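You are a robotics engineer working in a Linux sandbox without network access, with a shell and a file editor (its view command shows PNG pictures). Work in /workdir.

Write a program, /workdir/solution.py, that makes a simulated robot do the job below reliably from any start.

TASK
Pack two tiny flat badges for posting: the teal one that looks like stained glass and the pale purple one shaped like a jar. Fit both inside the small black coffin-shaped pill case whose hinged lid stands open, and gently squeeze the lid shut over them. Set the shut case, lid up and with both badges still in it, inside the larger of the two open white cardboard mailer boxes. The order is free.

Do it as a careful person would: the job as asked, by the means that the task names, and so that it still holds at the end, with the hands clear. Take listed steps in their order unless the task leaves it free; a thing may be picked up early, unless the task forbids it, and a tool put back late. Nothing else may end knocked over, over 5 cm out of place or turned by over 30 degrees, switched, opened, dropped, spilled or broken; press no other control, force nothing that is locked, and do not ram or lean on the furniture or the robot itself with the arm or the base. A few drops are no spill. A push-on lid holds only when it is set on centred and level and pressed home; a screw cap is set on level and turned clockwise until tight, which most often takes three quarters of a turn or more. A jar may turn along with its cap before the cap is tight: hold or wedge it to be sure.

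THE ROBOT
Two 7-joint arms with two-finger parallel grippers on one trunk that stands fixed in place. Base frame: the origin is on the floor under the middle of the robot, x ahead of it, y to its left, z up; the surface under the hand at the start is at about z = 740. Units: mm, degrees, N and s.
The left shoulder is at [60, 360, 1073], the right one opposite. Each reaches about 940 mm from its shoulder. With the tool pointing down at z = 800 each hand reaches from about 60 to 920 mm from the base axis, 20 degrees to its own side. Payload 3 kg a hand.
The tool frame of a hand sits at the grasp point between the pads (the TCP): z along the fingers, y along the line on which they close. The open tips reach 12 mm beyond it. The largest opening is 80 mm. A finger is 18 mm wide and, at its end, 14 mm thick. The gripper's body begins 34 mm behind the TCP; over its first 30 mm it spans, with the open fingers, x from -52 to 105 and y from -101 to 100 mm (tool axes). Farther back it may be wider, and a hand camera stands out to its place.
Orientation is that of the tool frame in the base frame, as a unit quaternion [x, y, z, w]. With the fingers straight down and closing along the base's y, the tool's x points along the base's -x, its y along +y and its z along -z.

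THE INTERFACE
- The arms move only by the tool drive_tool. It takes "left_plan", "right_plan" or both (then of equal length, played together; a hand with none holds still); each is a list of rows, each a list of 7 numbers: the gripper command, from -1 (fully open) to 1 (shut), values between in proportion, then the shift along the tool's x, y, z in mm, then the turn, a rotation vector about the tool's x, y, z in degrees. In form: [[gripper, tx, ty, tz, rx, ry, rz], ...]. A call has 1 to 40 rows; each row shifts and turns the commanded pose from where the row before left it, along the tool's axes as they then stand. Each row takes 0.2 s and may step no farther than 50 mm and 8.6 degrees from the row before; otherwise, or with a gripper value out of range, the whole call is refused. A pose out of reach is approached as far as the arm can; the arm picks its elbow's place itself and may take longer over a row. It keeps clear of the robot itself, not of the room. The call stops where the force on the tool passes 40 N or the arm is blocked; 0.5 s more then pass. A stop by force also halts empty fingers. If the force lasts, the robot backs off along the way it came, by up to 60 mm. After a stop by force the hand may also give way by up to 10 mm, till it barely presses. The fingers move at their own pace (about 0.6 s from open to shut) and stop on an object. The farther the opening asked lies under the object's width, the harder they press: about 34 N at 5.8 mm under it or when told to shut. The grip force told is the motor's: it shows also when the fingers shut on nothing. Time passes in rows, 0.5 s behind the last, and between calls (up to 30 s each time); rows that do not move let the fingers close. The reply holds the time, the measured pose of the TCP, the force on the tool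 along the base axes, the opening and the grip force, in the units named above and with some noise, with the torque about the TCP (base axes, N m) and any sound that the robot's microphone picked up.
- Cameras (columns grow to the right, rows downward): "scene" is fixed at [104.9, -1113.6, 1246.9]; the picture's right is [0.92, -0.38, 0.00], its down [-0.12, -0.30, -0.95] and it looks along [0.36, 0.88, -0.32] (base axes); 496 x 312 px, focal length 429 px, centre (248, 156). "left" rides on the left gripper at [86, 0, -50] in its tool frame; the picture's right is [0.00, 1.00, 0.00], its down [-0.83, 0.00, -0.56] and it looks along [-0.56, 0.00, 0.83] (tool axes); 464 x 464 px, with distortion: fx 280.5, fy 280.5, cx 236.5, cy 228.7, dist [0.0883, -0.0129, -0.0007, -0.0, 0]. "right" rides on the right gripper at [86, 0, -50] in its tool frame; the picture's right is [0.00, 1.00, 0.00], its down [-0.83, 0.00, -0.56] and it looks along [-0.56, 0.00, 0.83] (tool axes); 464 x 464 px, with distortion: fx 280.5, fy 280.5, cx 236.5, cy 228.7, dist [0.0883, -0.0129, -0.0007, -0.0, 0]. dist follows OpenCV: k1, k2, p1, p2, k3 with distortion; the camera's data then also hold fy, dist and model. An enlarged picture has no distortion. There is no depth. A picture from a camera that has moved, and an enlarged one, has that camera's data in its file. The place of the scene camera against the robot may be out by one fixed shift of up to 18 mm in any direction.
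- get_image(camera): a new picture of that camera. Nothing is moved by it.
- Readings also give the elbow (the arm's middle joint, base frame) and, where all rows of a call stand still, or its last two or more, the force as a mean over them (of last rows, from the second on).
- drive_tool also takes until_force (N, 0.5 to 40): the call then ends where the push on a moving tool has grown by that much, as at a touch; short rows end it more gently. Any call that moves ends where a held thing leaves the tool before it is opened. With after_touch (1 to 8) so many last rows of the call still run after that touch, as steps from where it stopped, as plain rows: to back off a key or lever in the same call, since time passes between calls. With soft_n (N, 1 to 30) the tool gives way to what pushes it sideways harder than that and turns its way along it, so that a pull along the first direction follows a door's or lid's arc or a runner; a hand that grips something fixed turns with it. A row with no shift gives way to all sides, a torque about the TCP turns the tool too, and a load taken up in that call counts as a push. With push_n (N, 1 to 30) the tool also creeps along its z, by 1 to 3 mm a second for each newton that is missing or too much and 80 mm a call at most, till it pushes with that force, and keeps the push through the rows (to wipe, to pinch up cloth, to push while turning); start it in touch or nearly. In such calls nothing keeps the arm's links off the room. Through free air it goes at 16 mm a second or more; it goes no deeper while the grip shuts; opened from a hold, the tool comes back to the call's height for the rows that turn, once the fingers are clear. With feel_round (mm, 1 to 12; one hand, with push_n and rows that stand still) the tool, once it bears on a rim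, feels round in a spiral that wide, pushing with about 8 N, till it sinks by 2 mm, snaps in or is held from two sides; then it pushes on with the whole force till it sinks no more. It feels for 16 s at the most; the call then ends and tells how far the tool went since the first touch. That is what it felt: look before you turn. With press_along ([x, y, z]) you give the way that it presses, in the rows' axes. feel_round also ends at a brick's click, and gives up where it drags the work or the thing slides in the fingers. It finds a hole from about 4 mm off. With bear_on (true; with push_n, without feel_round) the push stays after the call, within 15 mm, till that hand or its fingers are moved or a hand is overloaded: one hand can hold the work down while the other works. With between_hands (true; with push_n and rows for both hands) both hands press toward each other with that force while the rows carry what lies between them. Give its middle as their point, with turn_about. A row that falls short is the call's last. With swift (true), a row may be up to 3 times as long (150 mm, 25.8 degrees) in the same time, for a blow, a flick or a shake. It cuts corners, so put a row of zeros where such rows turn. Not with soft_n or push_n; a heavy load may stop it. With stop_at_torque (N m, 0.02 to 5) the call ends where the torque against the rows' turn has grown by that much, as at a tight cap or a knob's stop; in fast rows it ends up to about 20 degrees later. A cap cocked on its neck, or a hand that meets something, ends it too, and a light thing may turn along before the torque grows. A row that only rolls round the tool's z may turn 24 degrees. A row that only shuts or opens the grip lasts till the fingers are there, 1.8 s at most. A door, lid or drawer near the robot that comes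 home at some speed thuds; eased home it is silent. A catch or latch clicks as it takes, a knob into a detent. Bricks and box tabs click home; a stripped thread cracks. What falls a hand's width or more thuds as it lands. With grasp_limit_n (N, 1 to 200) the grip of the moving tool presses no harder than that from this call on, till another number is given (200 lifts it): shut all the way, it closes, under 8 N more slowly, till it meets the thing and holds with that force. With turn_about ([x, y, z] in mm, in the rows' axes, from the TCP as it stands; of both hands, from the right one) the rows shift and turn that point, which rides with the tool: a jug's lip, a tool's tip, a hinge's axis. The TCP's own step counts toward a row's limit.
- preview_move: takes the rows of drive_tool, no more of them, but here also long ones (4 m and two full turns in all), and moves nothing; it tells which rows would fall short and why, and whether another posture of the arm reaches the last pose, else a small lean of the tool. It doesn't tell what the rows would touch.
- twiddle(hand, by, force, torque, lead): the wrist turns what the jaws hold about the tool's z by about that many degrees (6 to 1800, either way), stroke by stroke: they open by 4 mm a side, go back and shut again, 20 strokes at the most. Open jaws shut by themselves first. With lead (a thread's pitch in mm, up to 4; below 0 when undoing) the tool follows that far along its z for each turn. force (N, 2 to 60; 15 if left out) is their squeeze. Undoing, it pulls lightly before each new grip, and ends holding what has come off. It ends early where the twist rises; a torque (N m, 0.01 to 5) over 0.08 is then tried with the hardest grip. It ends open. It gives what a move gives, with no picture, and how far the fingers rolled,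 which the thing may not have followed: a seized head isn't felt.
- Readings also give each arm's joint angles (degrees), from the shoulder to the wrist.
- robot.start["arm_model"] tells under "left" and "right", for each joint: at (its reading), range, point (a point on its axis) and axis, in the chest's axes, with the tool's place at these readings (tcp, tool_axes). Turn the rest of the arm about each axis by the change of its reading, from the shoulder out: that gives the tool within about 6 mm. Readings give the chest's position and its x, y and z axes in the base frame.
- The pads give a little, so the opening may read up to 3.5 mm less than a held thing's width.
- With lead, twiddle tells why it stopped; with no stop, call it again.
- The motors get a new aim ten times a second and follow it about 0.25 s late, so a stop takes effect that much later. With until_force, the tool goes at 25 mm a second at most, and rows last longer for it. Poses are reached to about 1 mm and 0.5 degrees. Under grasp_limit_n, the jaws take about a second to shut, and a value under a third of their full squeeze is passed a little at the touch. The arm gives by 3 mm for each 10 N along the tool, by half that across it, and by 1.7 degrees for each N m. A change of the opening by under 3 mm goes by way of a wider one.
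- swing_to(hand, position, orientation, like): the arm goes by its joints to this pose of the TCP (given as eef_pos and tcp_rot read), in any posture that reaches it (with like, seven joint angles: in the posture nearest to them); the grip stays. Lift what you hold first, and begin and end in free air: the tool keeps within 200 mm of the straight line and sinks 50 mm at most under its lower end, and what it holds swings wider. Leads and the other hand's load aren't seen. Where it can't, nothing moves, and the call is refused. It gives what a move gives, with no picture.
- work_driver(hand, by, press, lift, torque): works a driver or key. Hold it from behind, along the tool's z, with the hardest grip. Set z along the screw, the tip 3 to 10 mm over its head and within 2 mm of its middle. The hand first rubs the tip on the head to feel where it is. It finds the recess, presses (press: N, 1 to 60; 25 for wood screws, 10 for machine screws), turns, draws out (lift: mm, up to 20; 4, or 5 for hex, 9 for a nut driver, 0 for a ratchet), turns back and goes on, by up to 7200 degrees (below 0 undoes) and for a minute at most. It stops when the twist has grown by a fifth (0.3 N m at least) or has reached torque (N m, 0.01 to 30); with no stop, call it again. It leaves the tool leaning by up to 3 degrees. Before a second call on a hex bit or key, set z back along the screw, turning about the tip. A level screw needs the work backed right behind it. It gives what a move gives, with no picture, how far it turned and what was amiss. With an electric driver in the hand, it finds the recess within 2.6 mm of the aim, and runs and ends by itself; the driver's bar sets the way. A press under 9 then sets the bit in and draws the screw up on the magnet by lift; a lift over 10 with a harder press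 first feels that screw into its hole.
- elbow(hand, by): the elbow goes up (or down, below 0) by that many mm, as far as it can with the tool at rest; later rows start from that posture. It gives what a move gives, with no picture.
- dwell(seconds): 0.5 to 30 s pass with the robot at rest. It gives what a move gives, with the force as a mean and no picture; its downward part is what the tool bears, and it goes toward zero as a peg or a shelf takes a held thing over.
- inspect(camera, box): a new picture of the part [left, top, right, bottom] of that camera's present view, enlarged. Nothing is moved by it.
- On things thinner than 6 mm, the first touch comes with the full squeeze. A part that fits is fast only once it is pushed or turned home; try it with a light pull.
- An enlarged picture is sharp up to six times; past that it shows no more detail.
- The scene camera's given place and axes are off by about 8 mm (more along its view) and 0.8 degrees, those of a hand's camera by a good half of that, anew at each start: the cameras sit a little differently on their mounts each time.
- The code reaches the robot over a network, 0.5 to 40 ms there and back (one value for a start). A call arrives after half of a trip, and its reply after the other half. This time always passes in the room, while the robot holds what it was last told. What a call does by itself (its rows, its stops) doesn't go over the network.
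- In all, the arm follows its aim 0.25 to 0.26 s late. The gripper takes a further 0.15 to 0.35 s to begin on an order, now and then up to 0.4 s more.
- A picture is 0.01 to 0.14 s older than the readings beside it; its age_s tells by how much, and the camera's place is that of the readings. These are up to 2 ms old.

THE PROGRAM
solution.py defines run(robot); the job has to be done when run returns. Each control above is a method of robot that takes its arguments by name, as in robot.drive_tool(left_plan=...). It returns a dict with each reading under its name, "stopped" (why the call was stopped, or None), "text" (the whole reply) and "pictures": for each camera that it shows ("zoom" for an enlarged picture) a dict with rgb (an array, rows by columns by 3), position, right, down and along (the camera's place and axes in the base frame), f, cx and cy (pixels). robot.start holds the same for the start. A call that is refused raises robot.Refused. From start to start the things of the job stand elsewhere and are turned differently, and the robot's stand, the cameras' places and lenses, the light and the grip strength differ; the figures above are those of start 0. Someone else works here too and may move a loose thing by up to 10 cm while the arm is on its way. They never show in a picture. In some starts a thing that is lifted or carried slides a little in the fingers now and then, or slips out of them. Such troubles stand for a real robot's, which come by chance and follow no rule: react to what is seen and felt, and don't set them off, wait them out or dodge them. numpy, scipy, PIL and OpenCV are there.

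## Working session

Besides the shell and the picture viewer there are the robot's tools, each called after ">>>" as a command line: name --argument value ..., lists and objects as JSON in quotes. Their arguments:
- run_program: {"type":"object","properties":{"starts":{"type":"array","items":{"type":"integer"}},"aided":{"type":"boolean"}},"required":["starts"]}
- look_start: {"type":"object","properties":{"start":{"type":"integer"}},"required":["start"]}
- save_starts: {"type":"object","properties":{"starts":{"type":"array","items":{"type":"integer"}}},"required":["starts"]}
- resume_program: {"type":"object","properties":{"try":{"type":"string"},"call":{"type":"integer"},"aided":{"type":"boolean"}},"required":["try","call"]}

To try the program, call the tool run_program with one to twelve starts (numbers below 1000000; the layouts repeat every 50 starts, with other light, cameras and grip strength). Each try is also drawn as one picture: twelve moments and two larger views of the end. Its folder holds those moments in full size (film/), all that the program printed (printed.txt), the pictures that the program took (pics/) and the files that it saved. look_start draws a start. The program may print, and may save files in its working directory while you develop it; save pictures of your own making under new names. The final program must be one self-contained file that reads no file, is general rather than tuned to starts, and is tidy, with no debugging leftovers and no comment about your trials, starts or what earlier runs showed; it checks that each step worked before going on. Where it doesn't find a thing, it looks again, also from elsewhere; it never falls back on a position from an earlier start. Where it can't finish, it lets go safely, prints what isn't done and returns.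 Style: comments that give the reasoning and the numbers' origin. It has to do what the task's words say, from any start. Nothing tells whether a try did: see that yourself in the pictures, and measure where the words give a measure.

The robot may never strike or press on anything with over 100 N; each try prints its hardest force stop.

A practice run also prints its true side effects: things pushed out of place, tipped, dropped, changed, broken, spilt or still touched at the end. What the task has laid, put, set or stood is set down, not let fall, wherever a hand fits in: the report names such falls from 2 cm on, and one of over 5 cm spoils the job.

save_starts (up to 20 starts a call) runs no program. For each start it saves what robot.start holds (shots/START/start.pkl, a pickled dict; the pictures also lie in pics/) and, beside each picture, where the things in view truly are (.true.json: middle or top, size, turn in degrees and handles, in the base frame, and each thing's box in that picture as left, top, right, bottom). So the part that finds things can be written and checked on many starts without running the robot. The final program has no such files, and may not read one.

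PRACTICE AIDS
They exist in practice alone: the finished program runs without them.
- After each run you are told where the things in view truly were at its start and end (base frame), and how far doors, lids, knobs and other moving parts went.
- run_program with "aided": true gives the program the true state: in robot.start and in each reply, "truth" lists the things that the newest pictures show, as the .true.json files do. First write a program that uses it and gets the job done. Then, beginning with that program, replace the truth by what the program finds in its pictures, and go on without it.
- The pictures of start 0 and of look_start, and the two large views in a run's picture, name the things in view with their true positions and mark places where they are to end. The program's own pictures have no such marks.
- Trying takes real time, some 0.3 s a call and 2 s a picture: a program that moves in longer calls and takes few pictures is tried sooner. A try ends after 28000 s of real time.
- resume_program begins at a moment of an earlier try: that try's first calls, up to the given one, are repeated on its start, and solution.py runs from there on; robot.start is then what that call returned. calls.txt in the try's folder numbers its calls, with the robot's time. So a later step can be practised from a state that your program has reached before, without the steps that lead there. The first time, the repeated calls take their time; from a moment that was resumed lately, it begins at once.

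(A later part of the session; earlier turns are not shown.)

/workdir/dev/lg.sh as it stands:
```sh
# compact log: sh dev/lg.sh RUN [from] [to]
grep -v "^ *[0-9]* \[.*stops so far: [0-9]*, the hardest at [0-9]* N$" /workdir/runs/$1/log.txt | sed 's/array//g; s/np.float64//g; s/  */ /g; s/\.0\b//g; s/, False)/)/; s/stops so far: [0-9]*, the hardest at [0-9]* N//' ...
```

```bash
cd /workdir; cat src/d_plan.py src/e_hand.py
```

```text
# ---------------------------------------------------------------- poses and room

# From the arm's model: the last joint's axis lies 207 mm behind the TCP, the wrist 88 mm beside
# it, and the wrist gets at most 719 mm from the shoulder.
WRIST_BEHIND, WRIST_BESIDE, ARM_LENGTH = 207.0, 88.0, 719.0
HOVER = 77.0  # this far above a grip, the camera's axis meets the thing
LOW_HOVER = 30.0  # the fingertips are still clear of the case's rim


@dataclass(frozen=True)
class Pose:
    """A pose of a hand: its TCP, the angles of pointing_down, and the fingers' opening."""

    tcp: np.ndarray
    yaw: float = 0.0
    pitch: float = 0.0
    roll: float = 0.0
    gap: float = 80.0

    @cached_property
    def axes(self):
        return pointing_down(self.yaw, self.pitch, self.roll)

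    def points(self, tool_points):
        return tool_points @ self.axes.T + self.tcp

    def at(self, spot):
        """This pose, which is given in a thing's own frame, when the thing stands at spot."""
        return replace(self, tcp=placed(self.tcp, spot), yaw=self.yaw + spot[3])

    def raised(self, by):
        return replace(self, tcp=self.tcp + by * UP)

    def at_height(self, z):
        return self.raised(z - self.tcp[2])

    def upright(self):
        """The pose with the fingers straight down and the wrist where it is."""
        return Pose(self.tcp - WRIST_BEHIND * self.axes[:, 2] * [1, 1, 0], self.yaw, gap=self.gap)

    def mixed(self, other, share):
        """The pose that share of the way to other, with other's opening."""
        return Pose(*[(1 - share) * getattr(self, key) + share * getattr(other, key)
                      for key in ("tcp", "yaw", "pitch", "roll")], other.gap)

    def steps(self, goal, length):
        """Poses on the straight way to goal, at most length and 8 degrees (a row's limit) apart."""
        swing = sum(abs(getattr(goal, key) - getattr(self, key)) for key in ("yaw", "pitch", "roll"))
        count = max(1, int(np.ceil(max(np.linalg.norm(goal.tcp - self.tcp) / length, swing / 8))))
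        return [self.mixed(goal, (k + 1) / count) for k in range(count)]


def way_through(poses):
    return [pose for a, b in zip(poses, poses[1:]) for pose in a.steps(b, 15)]


def camera_at(place, yaw, pitch):
    return Pose(place - pointing_down(yaw, pitch) @ CAMERA_AT, yaw, pitch)


def filled(ranges):
    """Points all through a block, 8 mm apart across and 18 along the fingers."""
    return block(*[np.linspace(a, b, int(np.ceil(abs(b - a) / pitch)) + 1)
                   for (a, b), pitch in zip(ranges, (8, 8, 18))])


@lru_cache(maxsize=None)
def hand_points(gap):
    return np.vstack([filled(ranges) for ranges in hand_blocks(gap)])


def distance_to(part):
    """A function that tells how far points are from a convex part; it errs on the near side."""
    faces = np.unique(ConvexHull(part).equations.round(4), axis=0)
    return lambda points: (points @ faces[:, :3].T + faces[:, 3]).max(axis=1)


class Room:
    """How much room there is beside the things of the height map, and round some loose parts."""

    def __init__(self, heights):
        self.grid, self.levels, self.solids, self.floor = heights.grid, heights.levels, [], TABLE
        # The map is good to 3 mm in height.
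        self.free = np.array([self.inside(heights.top <= z - 3) for z in self.levels]
                             + [np.full(self.grid.shape, 100)], np.uint8)
        self.table, self.low = self.inside(heights.bare), self.inside(heights.top < TABLE + 30)

    def inside(self, mask):
        return np.minimum(cv2.distanceTransform(mask.astype(np.uint8), cv2.DIST_L2, 5) * self.grid.cell, 100)

    def beside(self, parts, floor=TABLE):
        """This room with those parts in it, for work on a surface at the height floor."""
        room = copy.copy(self)
        room.solids, room.floor = self.solids + [distance_to(part) for part in parts], floor
        return room

    def around(self, points):
        # What stands under 7 mm high on the floor is print, shadow or as flat.
        level = np.searchsorted(self.levels, np.maximum(points[:, 2], self.floor + 11)) - 1
        level[points[:, 2] > self.levels[-1] + 6] = -1
        rows, columns = np.clip(np.rint(self.grid.index(points)).astype(int), 0,
                                np.array(self.grid.shape) - 1).T
        room = float(self.free[level, rows, columns].min())
        return min([room] + [solid(points).min() for solid in self.solids if room > 0])

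    def clearance(self, *poses):
        return min(self.around(pose.points(hand_points(round(pose.gap)))) for pose in poses)

    def on_table(self, points):
        """How far these points, which stand on the table, are from anything but bare table."""
        return min(float(self.grid.read(self.table, points).min()), self.around(points))


# ---------------------------------------------------------------- ways to do each step


@dataclass(frozen=True)
class Way:
    """The poses that a step takes, in the frame of the thing handled, and points on the lines
    of sight that it needs. The drawback counts against the way's room, in mm."""

    drawback: float
    poses: tuple
    sight: np.ndarray = None

    def at(self, spot):
        return [pose.at(spot) for pose in self.poses]


def tip_at(point, yaw, pitch=0.0, roll=0.0, gap=80.0, across=0.0):
    """The pose with the fingertips at point: their middle, or the spot so far across from it."""
    return Pose(point - pointing_down(yaw, pitch, roll) @ [0, across, TIP], yaw, pitch, roll, gap)


def standing(point, yaw, pitch, gap):
    """The pose with the fingertips over point and their lower edge on its level."""
    return tip_at(point + 8.8 * abs(np.sin(np.radians(pitch))) * UP, yaw, pitch, gap=gap)


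def badge_ways():
    """Square across its width a badge holds; gripped askew, it can shoot out of the fingers.
    A slight lean lifts the camera or the motor over a tall neighbour."""
    rim = np.array([13 * heading(angle) + 5 * UP for angle in range(0, 360, 45)])
    for yaw, askew, pitch, gap in itertools.product((0, 180), (0, -15, 15), (0, -5, 5), (38, 29)):
        pose = standing(np.zeros(3), yaw + askew, pitch, gap)
        sight = np.linspace(rim, pose.raised(LOW_HOVER).points(CAMERA_AT), 16).reshape(-1, 3)
        yield Way(abs(askew) / 5 + abs(pitch) / 2 + (38 - gap) / 3, (pose,), sight)


def nudge_ways():
    """The shut fingers on top of a badge. Held flat, they may overlap it by a third only;
    leaning far, to get under an overhang, they must have their lower edge on it."""
    stands = [*itertools.product((0, -4, 4), (0, -6, 6, -11, 11)), *itertools.product((-15, -28), (8, 2))]
    for yaw, (pitch, off) in itertools.product(range(0, 360, 15), stands):
        yield Way(abs(pitch) / 2 + abs(off), (standing(off * heading(yaw) + 2.5 * UP, yaw, pitch, 0),))


def squeezing(side, gap, out=0.0):
    """The hand astride the open case and rolled by 25 degrees: the low finger backs the front
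    wall 8 mm above the table, the high one folds the lid over and ends on top of it."""
    return tip_at(np.array([20.0, 15.0, 8.0]) + out * heading(5), 5 - 90 * side, 0, 25 * side, gap,
                  side * gap / 2)


def hook_ways():
    """One finger of the open hand in the widest part of the tray, where it fits at any yaw.
    The gripper's body then reaches only 54 mm beyond it."""
    tray, lid = map(distance_to, case_parts((0, 0, 0, 0, LID_OPEN)))
    for yaw, side, roll, pitch in itertools.product(range(0, 360, 15), (1, -1), (0, 12), (0, -15)):
        pose = tip_at(np.array([-1.0, 10.0, 9.0]), yaw, pitch, side * roll, 80, side * (40 + PAD / 2))
        other_finger = pose.points(filled(finger_blocks(80)[0 if side > 0 else 3]))
        if lid(pose.points(hand_points(80))).min() > 4 and tray(other_finger).min() > 10:
            yield Way(roll / 4 - pitch / 4, (pose,))


BADGE_WAYS, NUDGE_WAYS = list(badge_ways()), list(nudge_ways())
# The fingers close along the case, where they have room to let go; from the front the camera sees in.
LAY_WAYS = [Way(drawback, (tip_at(np.array([-0.5, 5.0, CASE_FLOOR]), yaw, gap=26),))
            for drawback, yaw in ((0, 180), (4, 0))]
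# Coming down 4.5 mm out, the fingertips pass the front rim and the lid's edge with 3.5 to spare.
SQUEEZE_WAYS = [Way(0, (squeezing(side, 80, 4.5), squeezing(side, 56), squeezing(side, 32)))
                for side in (1, -1)]
# One pad lies flat on the front wall of the leg, the other meets the back shoulder right opposite.
LIFT_WAYS = [Way(0, (tip_at(np.array([-2.1, 5.1, 10.0]), yaw, gap=58),)) for yaw in (81, -99)]
# Inside the tray the fingers would jam at an opening of 52. At 44 they have 4 mm of play at each
# narrow end, and steer it. Their tips stay 9.5 mm up, clear of two badges.
CAGE_WAYS = [Way(drawback, tuple(tip_at(np.array([0.6, 1.0, 9.5]), yaw, gap=gap) for gap in (20, 44)))
             for drawback, yaw in ((0, 180), (2, 0))]
HOOK_WAYS = list(hook_ways())


def open_ways(ways, spot, hands, room, margin=5.0):
    """Each (score, hand, way) that can be done with that margin when the thing is at spot."""
    for way in ways:
        poses = way.at(spot)
        able = [hand for hand in hands if hand.reaches(*poses, spare=5 + margin)]
        if not able or (clearance := room.clearance(*poses)) < margin:
            continue
        if way.sight is None or room.around(placed(way.sight, spot)) >= min(margin, 6):
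            # The first 6 mm of room count threefold, and more than 16 make a way no better.
            score = min(clearance, 16) + 2 * min(clearance, 6) - way.drawback
            yield from ((score, hand, way) for hand in able)


def is_open(*arguments):
    return next(open_ways(*arguments), None) is not None


def spots_round(spot, reach, turns, room, spare):
    """Spots on the table with spare mm of it bare all round, the nearest first; a degree of turn
    counts as half a mm."""
    steps = np.arange(-reach, reach + 1, 8.0)
    moves = block(steps, steps, turns)
    moves = moves[room.grid.read(room.table, spot[:2] + moves[:, :2]) > spare]
    for dx, dy, dyaw in moves[np.argsort(np.hypot(*moves.T[:2]) + np.abs(moves[:, 2]) / 2)]:
        yield np.r_[spot[0] + dx, spot[1] + dy, TABLE, spot[3] + dyaw, spot[4:]]


def along(outline, pace):
    """Points all along a closed outline."""
    ends = zip(outline, np.roll(outline, -1, axis=0))
    return np.vstack([np.linspace(a, b, int(np.linalg.norm(b - a) / pace) + 2) for a, b in ends])


CASE_FOOT = along(prism(CASE_OUTLINE, 0, 0)[:6], 6.0)


def stow_ways(box, load, slid, hand):
    """Each (score, pose in the box's frame) that sets the held case into the box.

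    The gripper's body is longer than the box, so it comes to rest across the rim, with the case
    1 cm over the floor. Camera and motor then have to fit between the two flaps.
    """
    ends = [distance_to(plate) for plate in box_ends()]
    points = np.vstack([hand_points(46), load.shape + [slid, 0, 0]])
    for yaw, pitch, shift in itertools.product((0, 180), (0, 3, 6, 9), range(-32, 33, 2)):
        pose = Pose(np.array([shift, 0.0, 0.0]), yaw, pitch, gap=46)
        pose = pose.raised(BOX_DEPTH - pose.points(block((-21, 21), [0], [-34]))[:, 2].min())
        spare = min(hand.spare_reach(pose.at(box).raised(up)) for up in (0, 150))
        if spare > 2 and (room := min(end(pose.points(points)).min() for end in ends)) > 0:
            yield room + min(spare, 12) / 3 - pitch / 5, pose


def plan_drag(case, options, room, turns, will_do):
    """How to slide the open case over bare table to the nearest spot that will do, by one of
    the options (hand, way): that option and the spots on the way, or None."""
    lid = along(case_parts((0, 0, 0, 0, LID_OPEN))[1][:6], 12.0)
    # Where it stands the map may show less room than the 4 mm asked for on the way.
    foot_room, lid_room = min(room.on_table(placed(CASE_FOOT, case)), 4), min(room.around(placed(lid, case)), 4)
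    for goal in spots_round(case, 176, turns, room, 26) if options else ():
        within_play = np.linalg.norm((goal - case)[:4] * [1, 1, 0, 0.5]) < 15  # the fingers would not move it
        if within_play or room.on_table(placed(CASE_FOOT, goal)) < 8 or not will_do(goal):
            continue
        for via in ((case + goal) / 2, np.r_[goal[:3], case[3:]]):
            track = np.vstack([np.linspace(case, via, 12), np.linspace(via, goal, 12)])
            if all(room.on_table(placed(CASE_FOOT, spot)) >= foot_room
                   and room.around(placed(lid, spot)) >= lid_room for spot in track):
                for hand, way in options:
                    poses = [way.poses[-1].at(spot) for spot in track]
                    if hand.reaches(*poses) and room.clearance(*poses) >= 4:
                        return hand, way, (via, goal)
    return None


def plan_nudge(badge, options, room, packers):
    """The stroke, by one of the options (hand, way), that leaves a badge easiest to take, and best
    by one of the packers: that option and the goal, or None. A badge lags behind the fingertips
    by a tenth of the way, so that it would be left behind by strokes much over 30 mm."""
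    hands = {hand for hand, _ in options} | set(packers)

    def worth(goal):
        scores = [score + 10 * (hand in packers) for score, hand, _ in open_ways(BADGE_WAYS, goal, hands, room, 6)]
        # Where one stroke is not enough, it should gain room and turn the badge square to the hand.
        askew = min(abs(wrapped(way.at(badge)[0].yaw - goal[3], 180)) for _, way in options)
        return (max(scores, default=0) + room.on_table(goal[None, :3]) / 5 - askew / 10
                - abs(goal[3] - badge[3]) / 30)

    least = min(room.on_table(badge[None, :3]), 10)
    goals = spots_round(badge, 24, (0, -12, 12, -25, 25, -40, 40, -60, 60), room, 14) if options else ()
    for goal in sorted(goals, key=worth, reverse=True):
        track = np.linspace(badge, goal, 8)
        for hand, way in options if room.on_table(track[:, :3]) >= least and np.any(goal != badge) else ():
            poses = [way.at(spot)[0] for spot in track]
            if hand.reaches(*poses) and all(room.clearance(pose) >= 2 for pose in poses[::-1]):
                return hand, way, goal
    return None


def detour(room, start, end):
    """A corner for the way from start to end that keeps a load over low ground, where it can be
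    picked up again if it slips: each mm over tall things counts tenfold."""
    def cost(via):
        legs = [np.linspace(a, b, 25) for a, b in ((start[:2], via), (via, end[:2]))]
        return sum(np.linalg.norm(leg[-1] - leg[0]) * (1 + 9 * np.mean(room.grid.read(room.low, leg) < 30))
                   for leg in legs)

    across = (end - start)[1::-1] * [1, -1]
    return min((start[:2] + ahead * (end - start)[:2] + aside * across for ahead in (0.5, 0.2, 0.35, 0.65, 0.8)
                for aside in np.arange(-0.5, 0.51, 0.05)), key=cost)


# ---------------------------------------------------------------- the hands

# Where each camera looks the table over from, at z = 1090: x, y, and the tool's yaw and pitch.
# The spots lie about 100 mm apart and out of line, so that edges of any direction show parallax.
SURVEY = {
    "left": ((330, 200, -20, 15), (420, 90, 0, 25), (340, -30, -20, 12), (480, -20, 20, 18),
             (520, 130, 0, 25), (620, 70, -20, 18), (620, 230, -70, 25), (740, 70, -110, 25),
             (740, 210, -90, 25), (500, 280, -50, 20)),
    "right": ((330, -400, 20, 15), (420, -290, 0, 25), (340, -150, 25, 12), (450, -50, 45, 18),
              (540, -130, 0, 25), (560, -270, -20, 18), (650, -160, 20, 15), (750, -130, 110, 25),
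              (780, -300, 95, 25), (650, -400, 60, 22), (500, -450, 30, 20)),
}


@dataclass
class Load:
    """What a hand holds: its name, the way it was taken, where from, its corners in the tool
    frame, the opening under which it cannot be between the pads, and a picture of the grip."""

    name: str
    way: Way
    origin: np.ndarray
    shape: np.ndarray
    least_gap: float
    picture: View
    unsure: bool = False  # it has slid or knocked against something, and must be taken anew

    def slid(self, view):
        """How far it has slid along the tool's x since the grip, by the pattern on its top;
        None if that pattern no longer shows. The oval badge may also roll between the pads."""
        def pattern(view, half, rolled):
            log = np.log(view.rgb.astype(np.float32) + 10)
            log += 2 * (log - log.mean(axis=2, keepdims=True))  # gloss changes the tint the least
            return view.flatten(log - blurred(log, 4), Grid(-half, half, 0.5), self.shape[:, 2].min(),
                                axes=view.axes @ turn("z", rolled), origin=view.tcp)

        half = (0.35 * np.ptp(self.shape[:, :2], axis=0)).clip(0, 20)
        field = pattern(view, half + [14, 2], 0)
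        match = np.max([cv2.matchTemplate(field, pattern(self.picture, half, rolled), cv2.TM_CCOEFF_NORMED)
                        for rolled in range(-24, 25, 6)], axis=(0, 2))
        return match.argmax() * 0.5 - 14 if match.max() > 0.35 else None


class Dropped(Stuck):
    """The hand's load has left the fingers."""

    def __init__(self, load, where):
        super().__init__(f"the {load.name} slipped out of the fingers")
        self.load, self.where = load, where


class Hand:
    """One arm with its gripper and its camera."""

    def __init__(self, robot, name):
        self.robot, self.name = robot, name
        self.side = 1 if name == "left" else -1
        self.shoulder = np.add(robot.start["chest position"], robot.start["arm_model"][name]["point"][0])
        self.rest = Pose(np.array([420.0, 480.0 * self.side, 1080.0]))
        self.mount, self.load = None, None
        self.read(robot.start)
        self.aim = self.pose

    def read(self, reply):
        axes = Rotation.from_quat(reply[f"{self.name}_tcp_rot"]).as_matrix()
        yaw, pitch, roll = Rotation.from_matrix(axes @ np.diag([-1, 1, -1])).as_euler("ZYX", degrees=True)
        self.pose = self.unwound(Pose(np.array(reply[f"{self.name}_eef_pos"], float), yaw, pitch, -roll,
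                                      reply[f"{self.name}_finger_gap"]))

    def easy_yaw(self, point):
        """The tool's yaw with the last joint in the middle of its range of 164 degrees each way."""
        return bearing(point - self.shoulder) - 45 * self.side

    def unwound(self, pose):
        middle = self.easy_yaw(pose.tcp)
        return replace(pose, yaw=middle + wrapped(pose.yaw - middle))

    def spare_reach(self, pose):
        """How many mm the arm has to spare at pose; below 0 also if the last joint lacks range."""
        if abs(wrapped(pose.yaw - self.easy_yaw(pose.tcp))) > 142:
            return -100.0
        along = pose.axes[:, 2]
        back = self.shoulder - pose.tcp + WRIST_BEHIND * along
        return ARM_LENGTH - np.hypot(back @ along, np.linalg.norm(np.cross(back, along)) - WRIST_BESIDE)

    def reaches(self, *poses, spare=7):
        return all(self.spare_reach(pose) > spare for pose in poses)

    def drive(self, *goals, step=45.0, **options):
        """Move straight through the goals, step mm a row, and come to rest. Gives the reply."""
        rows, last = [], self.aim
        for goal in goals:
            grip = 1.0 if self.load else float(np.clip(1 - goal.gap / 40, -1, 1))
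            for pose in last.steps(self.unwound(goal), step):
                spin = Rotation.from_matrix(last.axes.T @ pose.axes).as_rotvec(degrees=True)
                rows.append([grip, *map(float, last.axes.T @ (pose.tcp - last.tcp)), *map(float, spin)])
                last = pose
            rows.append([grip] + [0.0] * 6)  # the arm follows a row late and would cut the corner
        for first in range(0, len(rows), 40):
            reply = self.robot.drive_tool(**{f"{self.name}_plan": rows[first:first + 40]}, **options)
            if reply["stopped"]:
                break
        self.read(reply)
        # Rows count from the commanded pose, which the readings miss by a millimetre either way.
        arrived = np.linalg.norm(self.pose.tcp - last.tcp) < 10 and abs(self.pose.yaw - last.yaw) < 3
        trusted = np.linalg.norm(self.pose.tcp - last.tcp) < 2.5 and not reply["stopped"]
        self.aim = replace(self.pose.mixed(last, 0.5 * trusted), gap=last.gap)
        if self.load and self.pose.gap < self.load.least_gap:
            load, self.load = self.load, None
            raise Dropped(load, self.pose.tcp)
        if not arrived and not (reply["stopped"] and "until_force" in options):
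            raise Stuck(f"the {self.name} hand did not get to {last.tcp.round()}")
        return reply

    def ease(self, goal):
        """Go to goal at 25 mm/s, ready to stop at a touch; 3 N is five times the force's noise."""
        if self.drive(goal, step=5, until_force=3)["stopped"]:
            if self.load:
                self.load.unsure = True
            raise Stuck(f"the {self.name} hand met something at {self.pose.tcp.round()}")

    def touch_down(self, goal, early):
        """Feel for what the hand should come to rest on at goal, or up to early mm above it."""
        self.ease(goal.raised(early + 2))
        if not self.drive(goal.raised(-6), step=0.4, until_force=2)["stopped"]:
            raise Stuck(f"the {self.name} hand found nothing to rest on at {goal.tcp.round()}")

    def set_gap(self, gap, **options):
        """Move only the fingers. They may begin up to 0.75 s late."""
        self.drive(*[replace(self.aim, gap=gap)] * 2, **options)

    def grip(self, name, way, spot, parts, force, gaps):
        """Shut on the thing at spot; the opening must then lie within gaps."""
        self.set_gap(0, grasp_limit_n=force)
        gap = self.pose.gap
        if not gaps[0] < gap < gaps[1]:
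            self.set_gap(way.poses[0].gap)
            raise Stuck(f"the fingers shut to {gap} mm, which is not the {name}")
        shape = (np.vstack(parts) - self.pose.tcp) @ self.pose.axes
        self.load = Load(name, way, spot, shape, gaps[0], self.look())
        self.aim = replace(self.aim, gap=gap)

    def release(self):
        """Open by 5.5 mm: clear of the pads' give, and no wider, for there are walls near."""
        self.load = None
        self.set_gap(self.pose.gap + 5.5)

    def look(self):
        picture = self.robot.get_image(camera=self.name)["pictures"][self.name]
        mount = np.zeros(6) if self.mount is None else self.mount
        view = View(picture, mount, self.pose.tcp, self.pose.axes, self.pose.gap)
        if self.load:
            view.hide(self.load.shape)
        return view

    def survey(self, shift):
        """Pictures from this hand's survey spots, all moved by shift. They go far above all things."""
        views = []
        for x, y, yaw, pitch in SURVEY[self.name]:
            self.drive(camera_at(np.array([x, y, 1090.0]) + shift, yaw, pitch))
            views.append(self.look())
        self.drive(self.rest)
        if self.mount is None:
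            self.mount = calibrate(views)
        if self.mount is None:
            raise Stuck(f"the {self.name} camera's pictures show too little to calibrate it")
        return views
```

```bash
cd /workdir; cat src/f_job.py
```

```text
# ---------------------------------------------------------------- the job

CASE = "pill case"
SURVEY_SHIFTS = ((0, 0, 0), (-35, 40, 20), (-20, -40, -20))


class Job:
    """What is known of the things, and the steps that pack them."""

    def __init__(self, robot):
        self.left, self.right = Hand(robot, "left"), Hand(robot, "right")
        self.hands = [self.right, self.left]  # the right one first: the mailer is on its side
        self.room = self.case = self.box = None
        self.loose = {TEAL: None, JAR: None}  # the badges that are not in the case, and their spots
        self.shut = self.boxed = False
        self.missing = {}  # things to look round for, and where they were last
        self.lost_at_case = set()  # badges that were last over the open case
        self.fallen = set()  # badges that may lie face down
        self.first_look = None  # the first survey's pictures, and the loose parts in them
        self.first_room = None
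        self.map_in_doubt = False
        self.surveys = 0  # since the last step that worked
        self.approach, self.failed = None, []  # the step's ways and tool yaw; those that went wrong

    # ------------------------------------------------------------ looking

    def survey(self):
        """Look the whole table over. If that does not help, the next survey does so from other spots."""
        shift = np.array(SURVEY_SHIFTS[self.surveys % len(SURVEY_SHIFTS)])
        self.surveys += 1
        for hand in self.hands:
            self.cross(hand, hand.rest)
        views = self.left.survey(shift) + self.right.survey(shift * [1, -1, 1])
        case, score = find_case(views, [0 if self.shut else LID_OPEN])
        self.case = case if score > 0.68 else None  # other black things on the table get up to 0.64
        for kind in self.loose:
            self.loose[kind] = self.seek_badge(kind, views)
        heights = HeightMap(views, self.loose_parts())
        self.room, self.box, self.map_in_doubt = Room(heights), find_box(views, heights), False
        for kind in [kind for kind, badge in self.loose.items() if badge is None]:
            if self.first_look and not shift.any():
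                self.loose[kind] = find_fallen(*self.first_look, views, self.loose_parts(), heights)
            if self.loose[kind] is None and kind in self.lost_at_case:
                print(f"The {kind} shows nowhere else, so it lies in the case, hidden or face down.")
                del self.loose[kind]
        if self.first_look is None:
            self.first_look, self.first_room = (views, self.loose_parts()), self.room

    def seek_badge(self, kind, views, near=None):
        """A badge by its print, or else by its back: a dark spot where the table was bare at first."""
        badge = find_badge(views, kind, near)
        if badge is None and self.first_room:
            room = self.first_room.beside(self.loose_parts(but=kind))
            badge = find_badge(views, BACK, near, lambda spot: room.on_table(np.r_[spot, TABLE][None]) > 3)
            self.fallen.add(kind)
        return badge

    def unknown(self):
        things = {CASE: self.case, "mailer": self.box, **self.loose}
        held = [hand.load.name for hand in self.hands if hand.load]
        return [name for name, spot in things.items() if spot is None and name not in held]

    def loose_parts(self, but=None):
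        parts = [] if self.case is None or but == CASE else case_parts(self.case)
        return parts + [part for kind, badge in self.loose.items() if badge is not None and kind != but
                        for part in badge_parts(badge)]

    def room_for(self, name, floor=TABLE):
        return self.room.beside(self.loose_parts(but=name), floor)

    def spot(self, name):
        return self.case if name == CASE else self.loose[name]

    def note(self, name, spot):
        if name == CASE:
            self.case = spot
        else:
            self.loose[name] = spot

    def lose(self, name, near):
        if name != CASE and self.case is not None and np.linalg.norm(near[:2] - self.case[:2]) < 30:
            self.lost_at_case.add(name)
        self.note(name, None)
        self.missing[name] = near

    def sight(self, name, views, near):
        """Where the pictures show a badge or the case, at or round near; else None."""
        if name == CASE:
            case, score = fit_case(views, near)
            if score < 0.8:  # the shut case fits nearly as well end for end, so the near fit has a lead
                case, score = max((case, score), find_case(views, [near[4]], near, near[2]),
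                                  key=lambda fit: fit[1] + 0.1 * (fit[0] is case and score > 0.54))
            return case if score > 0.54 else None
        if len(views) > 1:
            return self.seek_badge(name, views, near)
        badge, score = measure_badge(views[0], near, near[2])
        # One picture gives the turn of so round a thing to 10 degrees only.
        if abs(wrapped(badge[3] - near[3], 180)) < 25:
            badge[3] = near[3]
        return badge if score > 0.6 else None

    def check_on(self, name, hand, spot):
        """Measure a thing from where the hand is now. Gives the picture."""
        view = hand.look()
        self.note(name, self.sight(name, [view], spot))
        if self.spot(name) is None:
            self.lose(name, spot)
        return view

    def look_round(self, name):
        """Look for a thing from three sides round where it was."""
        near = self.missing.pop(name)
        hand = max(self.hands, key=lambda hand: (bool(hand.load), hand.spare_reach(
            Pose(near[:3], hand.easy_yaw(near[:3])))))
        views, toward = [], bearing(hand.shoulder - near[:3])
        for side, away in ((-70, 70), (0, 110), (70, 70)):
            place = np.r_[near[:2], 1030] + away * heading(toward + side)
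            self.go(hand, camera_at(place, toward + 180 + side, 12))
            views.append(hand.look())
        if name != CASE and self.case is not None and any(lies_in(self.case, name, view) for view in views):
            del self.loose[name]
        elif name == CASE and self.shut and any(holds_case(self.box, view) for view in views):
            self.boxed = True
        else:
            self.note(name, self.sight(name, views, near))

    # ------------------------------------------------------------ moving

    def cross(self, hand, goal):
        """Up, across at the lowest height that leaves 15 mm of room all round, and down to goal."""
        goal = hand.unwound(goal)
        gap = hand.aim.gap if hand.load else goal.gap
        points = np.vstack([hand_points(round(gap))] + ([hand.load.shape] if hand.load else []))
        room = self.room and self.room_for(None)
        corners = [hand.aim, goal]
        if hand.load and hand.load.name != CASE:
            middle = hand.aim.mixed(goal, 0.5)
            corners.insert(1, replace(middle, tcp=np.r_[detour(room, hand.aim.tcp, goal.tcp), middle.tcp[2]]))
        for z in itertools.count(min(hand.aim.tcp[2], goal.tcp[2]), 15):
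            route = [pose.at_height(max(z, pose.tcp[2])) for pose in corners]
            if not hand.reaches(*way_through(route)):  # a leaning hand swings the wrist wide
                route[1:-1] = [route[0].upright(), route[-1].upright()]
            if not room or all(room.around(pose.raised(-15).points(points)) >= 15 for pose in way_through(route)):
                break
        hand.drive(*route, step=30 if hand.load else 45)
        hand.drive(goal, step=25)

    def go(self, hand, goal):
        for other in self.hands:
            if other is not hand and np.linalg.norm(other.pose.tcp - other.rest.tcp) > 20:
                self.cross(other, other.rest)
        self.cross(hand, goal)

    def options(self, name, ways, spot, hands, margin):
        """Each (hand, way) that has room, the best first. One that went wrong before comes later:
        another yaw gives another view, with the glare and the shadows elsewhere."""
        def merit(option):
            score, _, way = option
            return score - 3 * sum(tried is ways and abs(wrapped(way.at(spot)[0].yaw - yaw)) < 30
                                   for tried, yaw in filter(None, self.failed))

        options = open_ways(ways, spot, hands, self.room_for(name, spot[2]), margin)
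        return [option[1:] for option in sorted(options, key=merit, reverse=True)]

    def choose(self, name, ways, spot, hands):
        for hand, way in self.options(name, ways, spot, hands, 2.0):
            return hand, way
        self.map_in_doubt = True
        raise Stuck(f"no hand has room at the {name}")

    def home_in(self, name, hand, ways, way):
        """Come down over a thing. It is measured from where the camera sees it best, and just
        before the fingers get there a last look makes sure of it. Gives its spot and that look."""
        spot = self.spot(name)
        self.go(hand, way.at(spot)[0].raised(HOVER))
        self.approach = (ways, hand.aim.yaw)
        if name != CASE and spot[2] > TABLE:  # it does not stand out from its ground; the grip will tell
            return spot, None
        self.check_on(name, hand, spot)
        seen = self.spot(name)
        if seen is None or np.linalg.norm(seen[:2] - spot[:2]) > 5 or abs(wrapped(seen[3] - spot[3])) > 4:
            raise Stuck(f"the {name} is not where it was")
        hand.ease(way.at(seen)[0].raised(LOW_HOVER))
        view = hand.look()
        if name == CASE and case_shows([view], seen) < 0.42 or (
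                name != CASE and measure_badge(view, seen, seen[2])[1] < 0.5):
            self.lose(name, seen)
            raise Stuck(f"the {name} is no longer under the hand")
        return seen, view

    def rise(self, hand, by=HOVER):
        """Straight up, slowly at first, while the fingers are among things."""
        hand.drive(hand.aim.raised(25), step=8)
        hand.drive(hand.aim.raised(by - 25), step=20)

    # ------------------------------------------------------------ the steps

    def suits(self, case, margin):
        """Whether all that is left to do can be done with the case at this spot."""
        needs = [(LIFT_WAYS, [self.right])] + [(SQUEEZE_WAYS, self.hands)] * (not self.shut)
        if not all(is_open(ways, case, hands, self.room, margin) for ways, hands in needs):
            return False
        return all(self.packers(kind, case, margin) or self.cornered(kind, case) for kind in self.loose)

    def cornered(self, kind, case):
        """Whether a badge cannot be gripped wherever the case is, and the case at that spot
        does not hinder nudging it."""
        badge = self.loose[kind]
        if badge is None or is_open(BADGE_WAYS, badge, self.hands, self.room.beside([], badge[2]), 4):
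            return False
        return (is_open(NUDGE_WAYS, badge, self.hands, self.room.beside(case_parts(case)), 4)
                or not is_open(NUDGE_WAYS, badge, self.hands, self.room, 4))

    def packers(self, kind, case, margin=2.0):
        """The hands that can bring this badge into the case at that spot."""
        holders = [hand for hand in self.hands if hand.load and hand.load.name == kind]
        hands = [hand for hand in holders or self.hands if is_open(LAY_WAYS, case, [hand], self.room, margin)]
        if holders or not hands:
            return hands
        room = self.room.beside(case_parts(case), self.loose[kind][2])
        return [hand for hand in hands if is_open(BADGE_WAYS, self.loose[kind], [hand], room, min(margin, 4))]

    def in_the_open(self, badge):
        """Whether a badge at this spot is out of the case's way and easy to take."""
        return (self.case is None or np.linalg.norm(badge[:2] - self.case[:2]) > 110) and is_open(
            BADGE_WAYS, badge, [self.right], self.room.beside([], badge[2]), 12)

    def way_to_slide(self):
        """How to slide the open case to where there is room to work on it, or None. If the fingers
        cannot get in along it, one finger first pulls it out of its corner; it may turn as it comes."""
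        room = self.room_for(CASE)

        def steerable(spot, margin):
            return np.linalg.norm(spot[:2] - self.case[:2]) > 24 and all(
                is_open(CAGE_WAYS, spot + [0, 0, 0, turned, 0], self.hands, room, margin)
                for turned in (-20, 0, 20))

        means = [(CAGE_WAYS, range(-120, 121, 12), self.suits)]
        if not is_open(CAGE_WAYS, self.case, self.hands, room, 12):
            means.append((HOOK_WAYS, [0], steerable))
        for (ways, turns, will_do), margin in itertools.product(means, (14, 9)):
            options = self.options(CASE, ways, self.case, self.hands, 3.0)[:12]
            if plan := plan_drag(self.case, options, room, turns, lambda spot: will_do(spot, margin)):
                return ways, *plan
        return None

    def slide_case(self, ways, hand, way, track):
        case, _ = self.home_in(CASE, hand, ways, way)
        entry, pulling = way.at(case)[0], way.at(case)[-1]
        hand.ease(entry)
        hand.set_gap(pulling.gap)
        for spot in track:
            hand.ease(way.at(spot)[-1])
            self.case = spot
        hand.set_gap(entry.gap)
        self.rise(hand)
        self.check_on(CASE, hand, self.case)

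    def fetch_badge(self):
        """Take a badge that can go straight into the case, or else one that the other hand can
        put down in the open. Failing that, one has to be nudged out of its corner."""
        choices = [(kind, self.packers(kind, self.case)) for kind in self.loose]
        choices += [(kind, self.hands) for kind, badge in self.loose.items() if not self.in_the_open(badge)]
        for kind, hands in choices:
            for hand, way in self.options(kind, BADGE_WAYS, self.loose[kind], hands, 3.0):
                return self.pick_badge(kind, hand, way)
        return self.nudge_badge(next(iter(self.loose)))

    def nudge_badge(self, kind):
        badge = self.loose[kind]
        packers = [hand for hand in self.hands if is_open(LAY_WAYS, self.case, [hand], self.room, 2.0)]
        options = self.options(kind, NUDGE_WAYS, badge, self.hands, 2.0)[:24]
        plan = plan_nudge(badge, options, self.room_for(kind), packers)
        if plan is None or badge[2] > TABLE:
            self.map_in_doubt = True
            raise Stuck(f"no hand has room at the {kind}")
        hand, way, goal = plan
        pose = way.at(badge)[0]
        self.go(hand, pose.raised(LOW_HOVER))
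        self.approach = (NUDGE_WAYS, hand.aim.yaw)
        self.lose(kind, badge)  # afterwards it is measured anew
        hand.touch_down(pose, early=2)
        if hand.pose.tcp[2] < pose.tcp[2] - 1.9:  # the bare table is 2.5 lower, the thinner badge 0.5
            raise Stuck(f"the {kind} is not under the fingertips")
        hand.drive(way.at(goal)[0].at_height(hand.aim.tcp[2]), step=3, push_n=5)
        self.rise(hand)

    def pick_badge(self, kind, hand, way):
        direct = hand in self.packers(kind, self.case)
        badge, _ = self.home_in(kind, hand, BADGE_WAYS, way)
        self.lose(kind, badge)  # if the grip fails, it has to be looked for
        hand.touch_down(way.at(badge)[0], early=2 if badge[2] == TABLE else 6)
        # 10 N hold 3 g with ease. A badge is 19 to 24 mm between the pads, less their give.
        hand.grip(kind, way, badge, badge_parts(badge), 10, (13, 27))
        del self.missing[kind]
        self.lost_at_case.discard(kind)
        held = measure_badge(hand.load.picture, badge, badge[2])[0] if badge[2] == TABLE else badge
        off_middle = abs((held[:3] - hand.pose.tcp) @ hand.pose.axes[:, 0]) > 5.5
        hand.load.unsure = off_middle or not direct
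        self.rise(hand, 40)

    def lay_badge(self, hand):
        kind = hand.load.name
        _, way = self.choose(CASE, LAY_WAYS, self.case, [hand])
        case, view = self.home_in(CASE, hand, LAY_WAYS, way)
        slid = hand.load.slid(view)
        if slid is None and kind in self.fallen:  # its back is plain
            slid = 0.0
        if slid is None or abs(slid) > 3.5:
            hand.load.unsure = True
            raise Stuck(f"the {kind} has slid in the fingers")
        # The badge has 4 mm to spare each way and the fingers 3, so they share the correction.
        pose = way.at(case)[0]
        pose = replace(pose, tcp=pose.tcp - pose.axes[:, 0] * slid * 0.45)
        hand.touch_down(pose, early=7)  # it may come to lie on the other badge
        hand.release()
        del self.loose[kind]
        self.rise(hand)
        view = self.check_on(CASE, hand, case)
        if self.case is not None and not lies_in(self.case, kind, view):
            self.lose(kind, case[:4])
            raise Stuck(f"the {kind} does not show in the case")

    def squeeze_lid(self):
        hand, way = self.choose(CASE, SQUEEZE_WAYS, self.case, self.hands)
        case, _ = self.home_in(CASE, hand, SQUEEZE_WAYS, way)
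        side = np.sign(way.poses[0].roll)
        hand.ease(way.at(case)[0])
        # The low finger stays put while the other closes in small steps; the catch takes near 36.
        for gap in (72, 65, 58, 52, 47, 42, 38, 34, 31, 28):
            pose = squeezing(side, gap).at(case)
            clicked = "click" in hand.drive(pose, pose, step=2, grasp_limit_n=12)["text"]
            if clicked:
                break
        hand.set_gap(hand.pose.gap + 10)
        self.rise(hand)
        self.check_on(CASE, hand, np.r_[case[:4], 0])
        if self.case is None:
            self.missing[CASE] = np.r_[case[:4], 0 if clicked else LID_OPEN]
        self.shut = clicked
        if not clicked:
            raise Stuck("the lid did not click")

    def lift_case(self):
        reachable = is_open(LIFT_WAYS, self.case, [self.right], self.room, 2.0)
        hand, way = self.choose(CASE, LIFT_WAYS, self.case, [self.right] if reachable else self.hands)
        case, _ = self.home_in(CASE, hand, LIFT_WAYS, way)
        hand.ease(way.at(case)[0])
        hand.grip(CASE, way, case, case_parts(case), 20, (30, 46))  # it is 40.6 wide there
        self.case = None
        self.rise(hand, 40)

    def stow_case(self, hand):
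        def best_pose(slid):
            options = list(stow_ways(self.box, hand.load, slid, hand))
            if not options:
                raise Stuck("the hand cannot bring the case into the mailer")
            return max(options, key=lambda option: option[0])[1].at(self.box)

        slid = 0.0
        self.go(hand, best_pose(slid).raised(125))
        for height in (125, 80):  # the case over the flaps, and between them
            hand.ease(best_pose(slid).raised(height))
            view = hand.look()
            box, support = fit_box([view], self.box)
            if support < 0.5 or np.linalg.norm(box[:2] - self.box[:2]) > 8:
                self.box = None
                raise Stuck("the mailer is not where it was")
            self.box, slid = box, hand.load.slid(view)
            if slid is None or abs(slid) > 10:
                hand.load.unsure = True
                raise Stuck("the case has slid in the fingers")
        pose = best_pose(slid)
        hand.ease(pose.raised(55))
        hand.touch_down(pose, early=6)
        hand.release()
        self.rise(hand, 125)
        self.boxed = holds_case(self.box, hand.look())
        if not self.boxed:
            self.lose(CASE, np.r_[self.box[:2], TABLE, self.box[3], 0])

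    def put_down(self, hand):
        """Set the load on free table, near where it was taken from."""
        load, room = hand.load, self.room_for(hand.load.name)

        def will_do(spot):
            if not is_open([load.way], spot, [hand], room, 9):
                return False
            if load.name == CASE:
                return room.on_table(placed(CASE_FOOT, spot)) > 10 and self.suits(spot, 9)
            return room.around(spot[None, :3]) > 40 and self.in_the_open(spot)

        spot = next(filter(will_do, spots_round(load.origin, 320, (0, -45, 45, 90), room, 30)), load.origin)
        pose = load.way.at(spot)[0]
        self.go(hand, pose.raised(40))
        hand.touch_down(pose, early=20)
        hand.release()
        self.note(load.name, spot)
        self.rise(hand)
        self.check_on(load.name, hand, spot)

    def can_deliver(self, hand):
        if self.unknown() or hand.load.unsure:
            return False
        return hand is self.right if hand.load.name == CASE else hand in self.packers(hand.load.name, self.case)

    def next_step(self):
        holder = next((hand for hand in self.hands if hand.load), None)
        if self.missing:
            return self.look_round(next(iter(self.missing)))
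        if holder and not self.can_deliver(holder):
            return self.put_down(holder)
        if not holder and (self.unknown() or self.map_in_doubt):
            return self.survey()
        if holder and holder.load.name == CASE:
            self.stow_case(holder)
        elif holder:
            self.lay_badge(holder)
        elif self.shut:
            self.lift_case()
        elif not self.suits(self.case, 5) and (plan := self.way_to_slide()):
            self.slide_case(*plan)
        elif self.loose:
            self.fetch_badge()
        else:
            self.squeeze_lid()
        self.surveys = 0

    def finish(self):
        """Work until the case is in the mailer, or trying again no longer helps. After a setback
        the next step follows from what is known then."""
        for _ in range(60):
            self.approach = None
            try:
                self.next_step()
            except Stuck as why:
                print(f"Setback: {why}.")
                self.failed.append(self.approach)
                if isinstance(why, Dropped):
                    self.lose(why.load.name, np.r_[why.where[:2], TABLE, why.load.origin[3:]])
            if self.boxed or len(self.failed) > 15 or self.surveys > len(SURVEY_SHIFTS):
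                return

    def clear_hands(self):
        for hand in self.hands:
            try:
                if hand.load:
                    self.put_down(hand)
                self.cross(hand, hand.rest)
            except Stuck as why:
                print(f"Could not clear the {hand.name} hand: {why}.")


def run(robot):
    job = Job(robot)
    job.finish()
    job.clear_hands()
    undone = [] if job.boxed else [f"the {name} was not found" for name in job.unknown()]
    undone += [f"the {kind} is not in the case" for kind in job.loose]
    undone += ["the lid is not shut"] * (not job.shut) + ["the case is not in the mailer"] * (not job.boxed)
    print("Not done: " + "; ".join(undone) + "." if undone else "Done.")
```

```bash
cd /workdir; sh dev/lg.sh 024_start125 140 240 | cut -c1-200 | head -120; ls runs/024_start125 runs/024_start125/film | head -60; cat dev/sab.py
```

```text
runs/024_start125:
048_map.pkl
048_survey.pkl
051_sight.pkl
074_sight.pkl
077_sight.pkl
088_sight.pkl
090_slid.pkl
096_sight.pkl
107_sight.pkl
155_map.pkl
155_survey.pkl
158_sight.pkl
180_sight.pkl
228_map.pkl
228_survey.pkl
239_sight.pkl
241_slid.pkl
247_sight.pkl
295_map.pkl
295_survey.pkl
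298_sight.pkl
311_sight.pkl
314_sight.pkl
335_inbox.pkl
335_sight.pkl
338_sight.pkl
349_box.pkl
358_sight.pkl
406_map.pkl
406_survey.pkl
409_sight.pkl
420_box.pkl
429_sight.pkl
477_map.pkl
477_survey.pkl
480_sight.pkl
491_box.pkl
500_sight.pkl
548_map.pkl
548_survey.pkl
551_sight.pkl
562_box.pkl
562_slid.pkl
564_box.pkl
564_slid.pkl
571_inbox.pkl
calls.txt
film
film.png
log.txt
moves.txt
pics
printed.txt
solution.py

runs/024_start125/film:
00_0s.png
01_37s.png
02_76s.png


# ======== development: drop things on purpose to test the recovery (not part of the program)
def _sab(n):
    f=getattr(Job,n)
    def g(j,hand):
        for s in SAB:
            if s[0]==hand.load.name:
                SAB.remove(s); _log('#### drop',s)
                p=Pose(np.array([j.box[0]+s[1],j.box[1]+s[2],s[3]]),hand.easy_yaw(j.box[:3])+s[4])
                j.go(hand,p)
                if s[5]: hand.drive(replace(p,pitch=s[5]))
                load,hand.load=hand.load,None; w=hand.pose.tcp
                hand.set_gap(70); hand.drive(hand.aim.raised(40)); hand.drive(p.raised(40))
                raise Dropped(load,w)
        return f(j,hand)
    setattr(Job,n,g)
_sab('lay_badge'); _sab('stow_case')
```

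```bash
cd /workdir; cat dev/lg.sh; cat runs/024_start125/log.txt | cut -c1-220 | sed -n 1,90p; ls runs/024_start125/film
```

```text
# compact log: sh dev/lg.sh RUN [from] [to]
grep -v "^ *[0-9]* \[.*stops so far: [0-9]*, the hardest at [0-9]* N$" /workdir/runs/$1/log.txt | sed 's/array//g; s/np.float64//g; s/  */ /g; s/\.0\b//g; s/, False)/)/; s/stops so far: [0-9]*, the hardest at [0-9]* N//' | cut -c1-170 | sed -n "${2:-1},${3:-400}p"
#0 survey
   [607.6 127.1 740.  121.9 115. ] {'teal badge': array([ 465.5, -393. ,  740. ,   50.2]), 'jar badge': array([ 350.1, -107.7,  740. ,   13. ])} [ 700.9 -160.8  761.4   47.7]
#48 pick_badge teal badge right
   51 sight teal badge [ 465.  -394.   740.    50.2]  ([465.0, -393.0, 741.0], -132.0, 0, False)
   way 0 0 38
      55 [465.1, -394.2, 752.3] 37.7 stopped in row 12 (rig..touch
   grip [ 465.1 -394.2  752.4] 18.3
#### drop ('teal badge', -330, -60, 800, -20, 70)
#65 look_round teal badge
   lies_in False ([317.0, -263.0, 741.0], 36.0, 180, False)
   lies_in False ([317.0, -263.0, 741.0], 36.0, 180, False)
   lies_in False ([317.0, -263.0, 741.0], 36.0, 180, False)
   74 sight teal badge [ 317.3 -262.8  740.    36.1]  ([317.0, -263.0, 741.0], 36.0, 180, False)
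#74 pick_badge teal badge right
   77 sight teal badge [ 317.4 -262.9  740.    36.1]  ([317.0, -263.0, 741.0], 36.0, 180, False)
   way 0 0 38
      81 [317.1, -262.3, 752.4] 38.3 stopped in row 11 (rig..touch
   grip [ 317.6 -262.7  752.4] 18.4
#85 lay_badge right
   way right 0 0.0 0.0 26 10
   88 sight pill case [608.4 127.7 740.  122.1 115. ] 0.92 ([607.0, 129.0, 748.0], 129.0, 0, 115.0)
   slid 0.5
      92 [603.8, 125.9, 755.3] 18.4 stopped in row 24 (rig..touch
   96 sight pill case [608.4 127.2 740.  122.1 115. ] 0.9 ([606.0, 129.0, 748.0], 129.0, 0, 115.0)
   lies_in False ([604.0, 125.0, 744.0], 122.0, 180, False)
   !! the teal badge does not show in the case
#96 look_round teal badge
   lies_in False ([604.0, 125.0, 744.0], 122.0, 180, False)
   lies_in False ([604.0, 125.0, 744.0], 122.0, 180, False)
   lies_in False ([604.0, 125.0, 744.0], 122.0, 180, False)
   107 sight teal badge None  ([604.0, 125.0, 744.0], 122.0, 180, False)
#107 survey
   [607.4 126.8 740.  121.7 115. ] {'jar badge': array([ 350.4, -107. ,  740. ,   11.4]), 'teal badge': array([ 739. , -348.4,  740. ,   54. ])} [ 700.5 -160.9  761.9   47.6]
#155 pick_badge jar badge right
   158 sight jar badge [ 349.7 -107.8  740.    11.4]  ([350.0, -107.0, 741.0], -152.0, 0, False)
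   way 0 0 38
      162 [349.2, -107.5, 752.3] 37.7 stopped in row 12 (rig..touch
   grip [ 349.1 -107.4  752.3] 15.5
#### drop ('jar badge', -150, -40, 800, 0, 0)
#171 look_round jar badge
   lies_in False ([551.0, -201.0, 760.0], -99.0, 0, False)
   lies_in False ([551.0, -201.0, 760.0], -99.0, 0, False)
   lies_in False ([551.0, -201.0, 760.0], -99.0, 0, False)
   180 sight jar badge None  ([551.0, -201.0, 760.0], -99.0, 0, False)
#180 survey
   fallen [ 551.  -200.7  763.    68.7]
   [607.3 126.9 740.  121.8 115. ] {'jar badge': array([ 551. , -200.7,  763. ,   68.7]), 'teal badge': array([ 738.7, -349.6,  740. ,   59.7])} [ 701.4 -160.1  762.1  227.8]
#228 pick_badge jar badge right
   way -15 -5 38
      232 [552.7, -200.2, 772.2] 38.2 stopped in row 34 (rig..touch
   grip [ 552.7 -200.3  772.3] 15.7
#236 lay_badge right
   way right 0 0.0 0.0 26 10
   239 sight pill case [608.1 127.3 740.  122.1 115. ] 0.92 ([606.0, 129.0, 748.0], 129.0, 0, 115.0)
   slid None
      243 [604.2, 124.3, 758.3] 15.7 stopped in row 18 (rig..touch
   247 sight pill case [608.3 127.2 740.  122.1 115. ] 0.91 ([606.0, 129.0, 748.0], 129.0, 0, 115.0)
   lies_in True ([605.0, 123.0, 747.0], -39.0, 0, False)
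#247 nudge_badge teal badge
   nudge None
   !! no hand has room at the teal badge
#247 survey
   fallen None
   [607.4 127.  740.  121.8 115. ] {} [ 701.3 -160.3  761.7  227.8]
#295 squeeze_lid
   way right -85 0 25 80 35
   298 sight pill case [608.8 127.5 740.  122.3 115. ] 0.91 ([606.0, 129.0, 748.0], 129.0, 0, 115.0)
      307 [594.1, 125.3, 767.9] 41.7 heard: click
   311 sight pill case [611.2 126.2 740.  122.2   0. ] 0.83 ([610.0, 127.0, 748.0], 129.0, 0, 0.1)
#311 lift_case
   way right 81 0.0 0.0 58 6
   314 sight pill case [610.4 126.2 740.  122.4   0. ] 0.78 ([610.0, 127.0, 748.0], 129.0, 0, 0.1)
   grip [607.  122.1 762.1] 40.0
#### drop ('pill case', -320, -80, 800, 0, 0)
#326 look_round pill case
   in box False ([384.0, -247.0, 748.0], -13.0, 0, -0.0)
   in box False ([384.0, -247.0, 748.0], -13.0, 0, -0.0)
   in box False ([384.0, -247.0, 748.0], -13.0, 0, -0.0)
   335 sight pill case [ 383.4 -247.   740.   340.5    0. ] 0.94 ([384.0, -247.0, 748.0], -13.0, 0, -0.0)
#335 lift_case
   way right 81 0.0 0.0 58 20
   338 sight pill case [ 384.  -246.8  740.   340.6    0. ] 0.89 ([384.0, -247.0, 748.0], -13.0, 0, -0.0)
   grip [ 383.1 -241.5  761.7] 40.2
#345 stow_case right
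   349 box (array([ 703.6, -158. ,  762.4,  227.9]), np.float64(0.42857142857142855))
   !! the mailer is not where it was
#349 put_down right
      354 [383.6, -241.5, 762.0] 40.2 stopped in row 18 (rig..touch
   358 sight pill case [ 385.  -247.3  740.   340.3    0. ] 0.89 ([385.0, -248.0, 748.0], -13.0, 0, 0.0)
#358 survey
00_0s.png
01_37s.png
02_76s.png
03_114s.png
04_144s.png
05_203s.png
06_261s.png
07_380s.png
08_472s.png
09_651s.png
10_760s.png
11_867s.png
```

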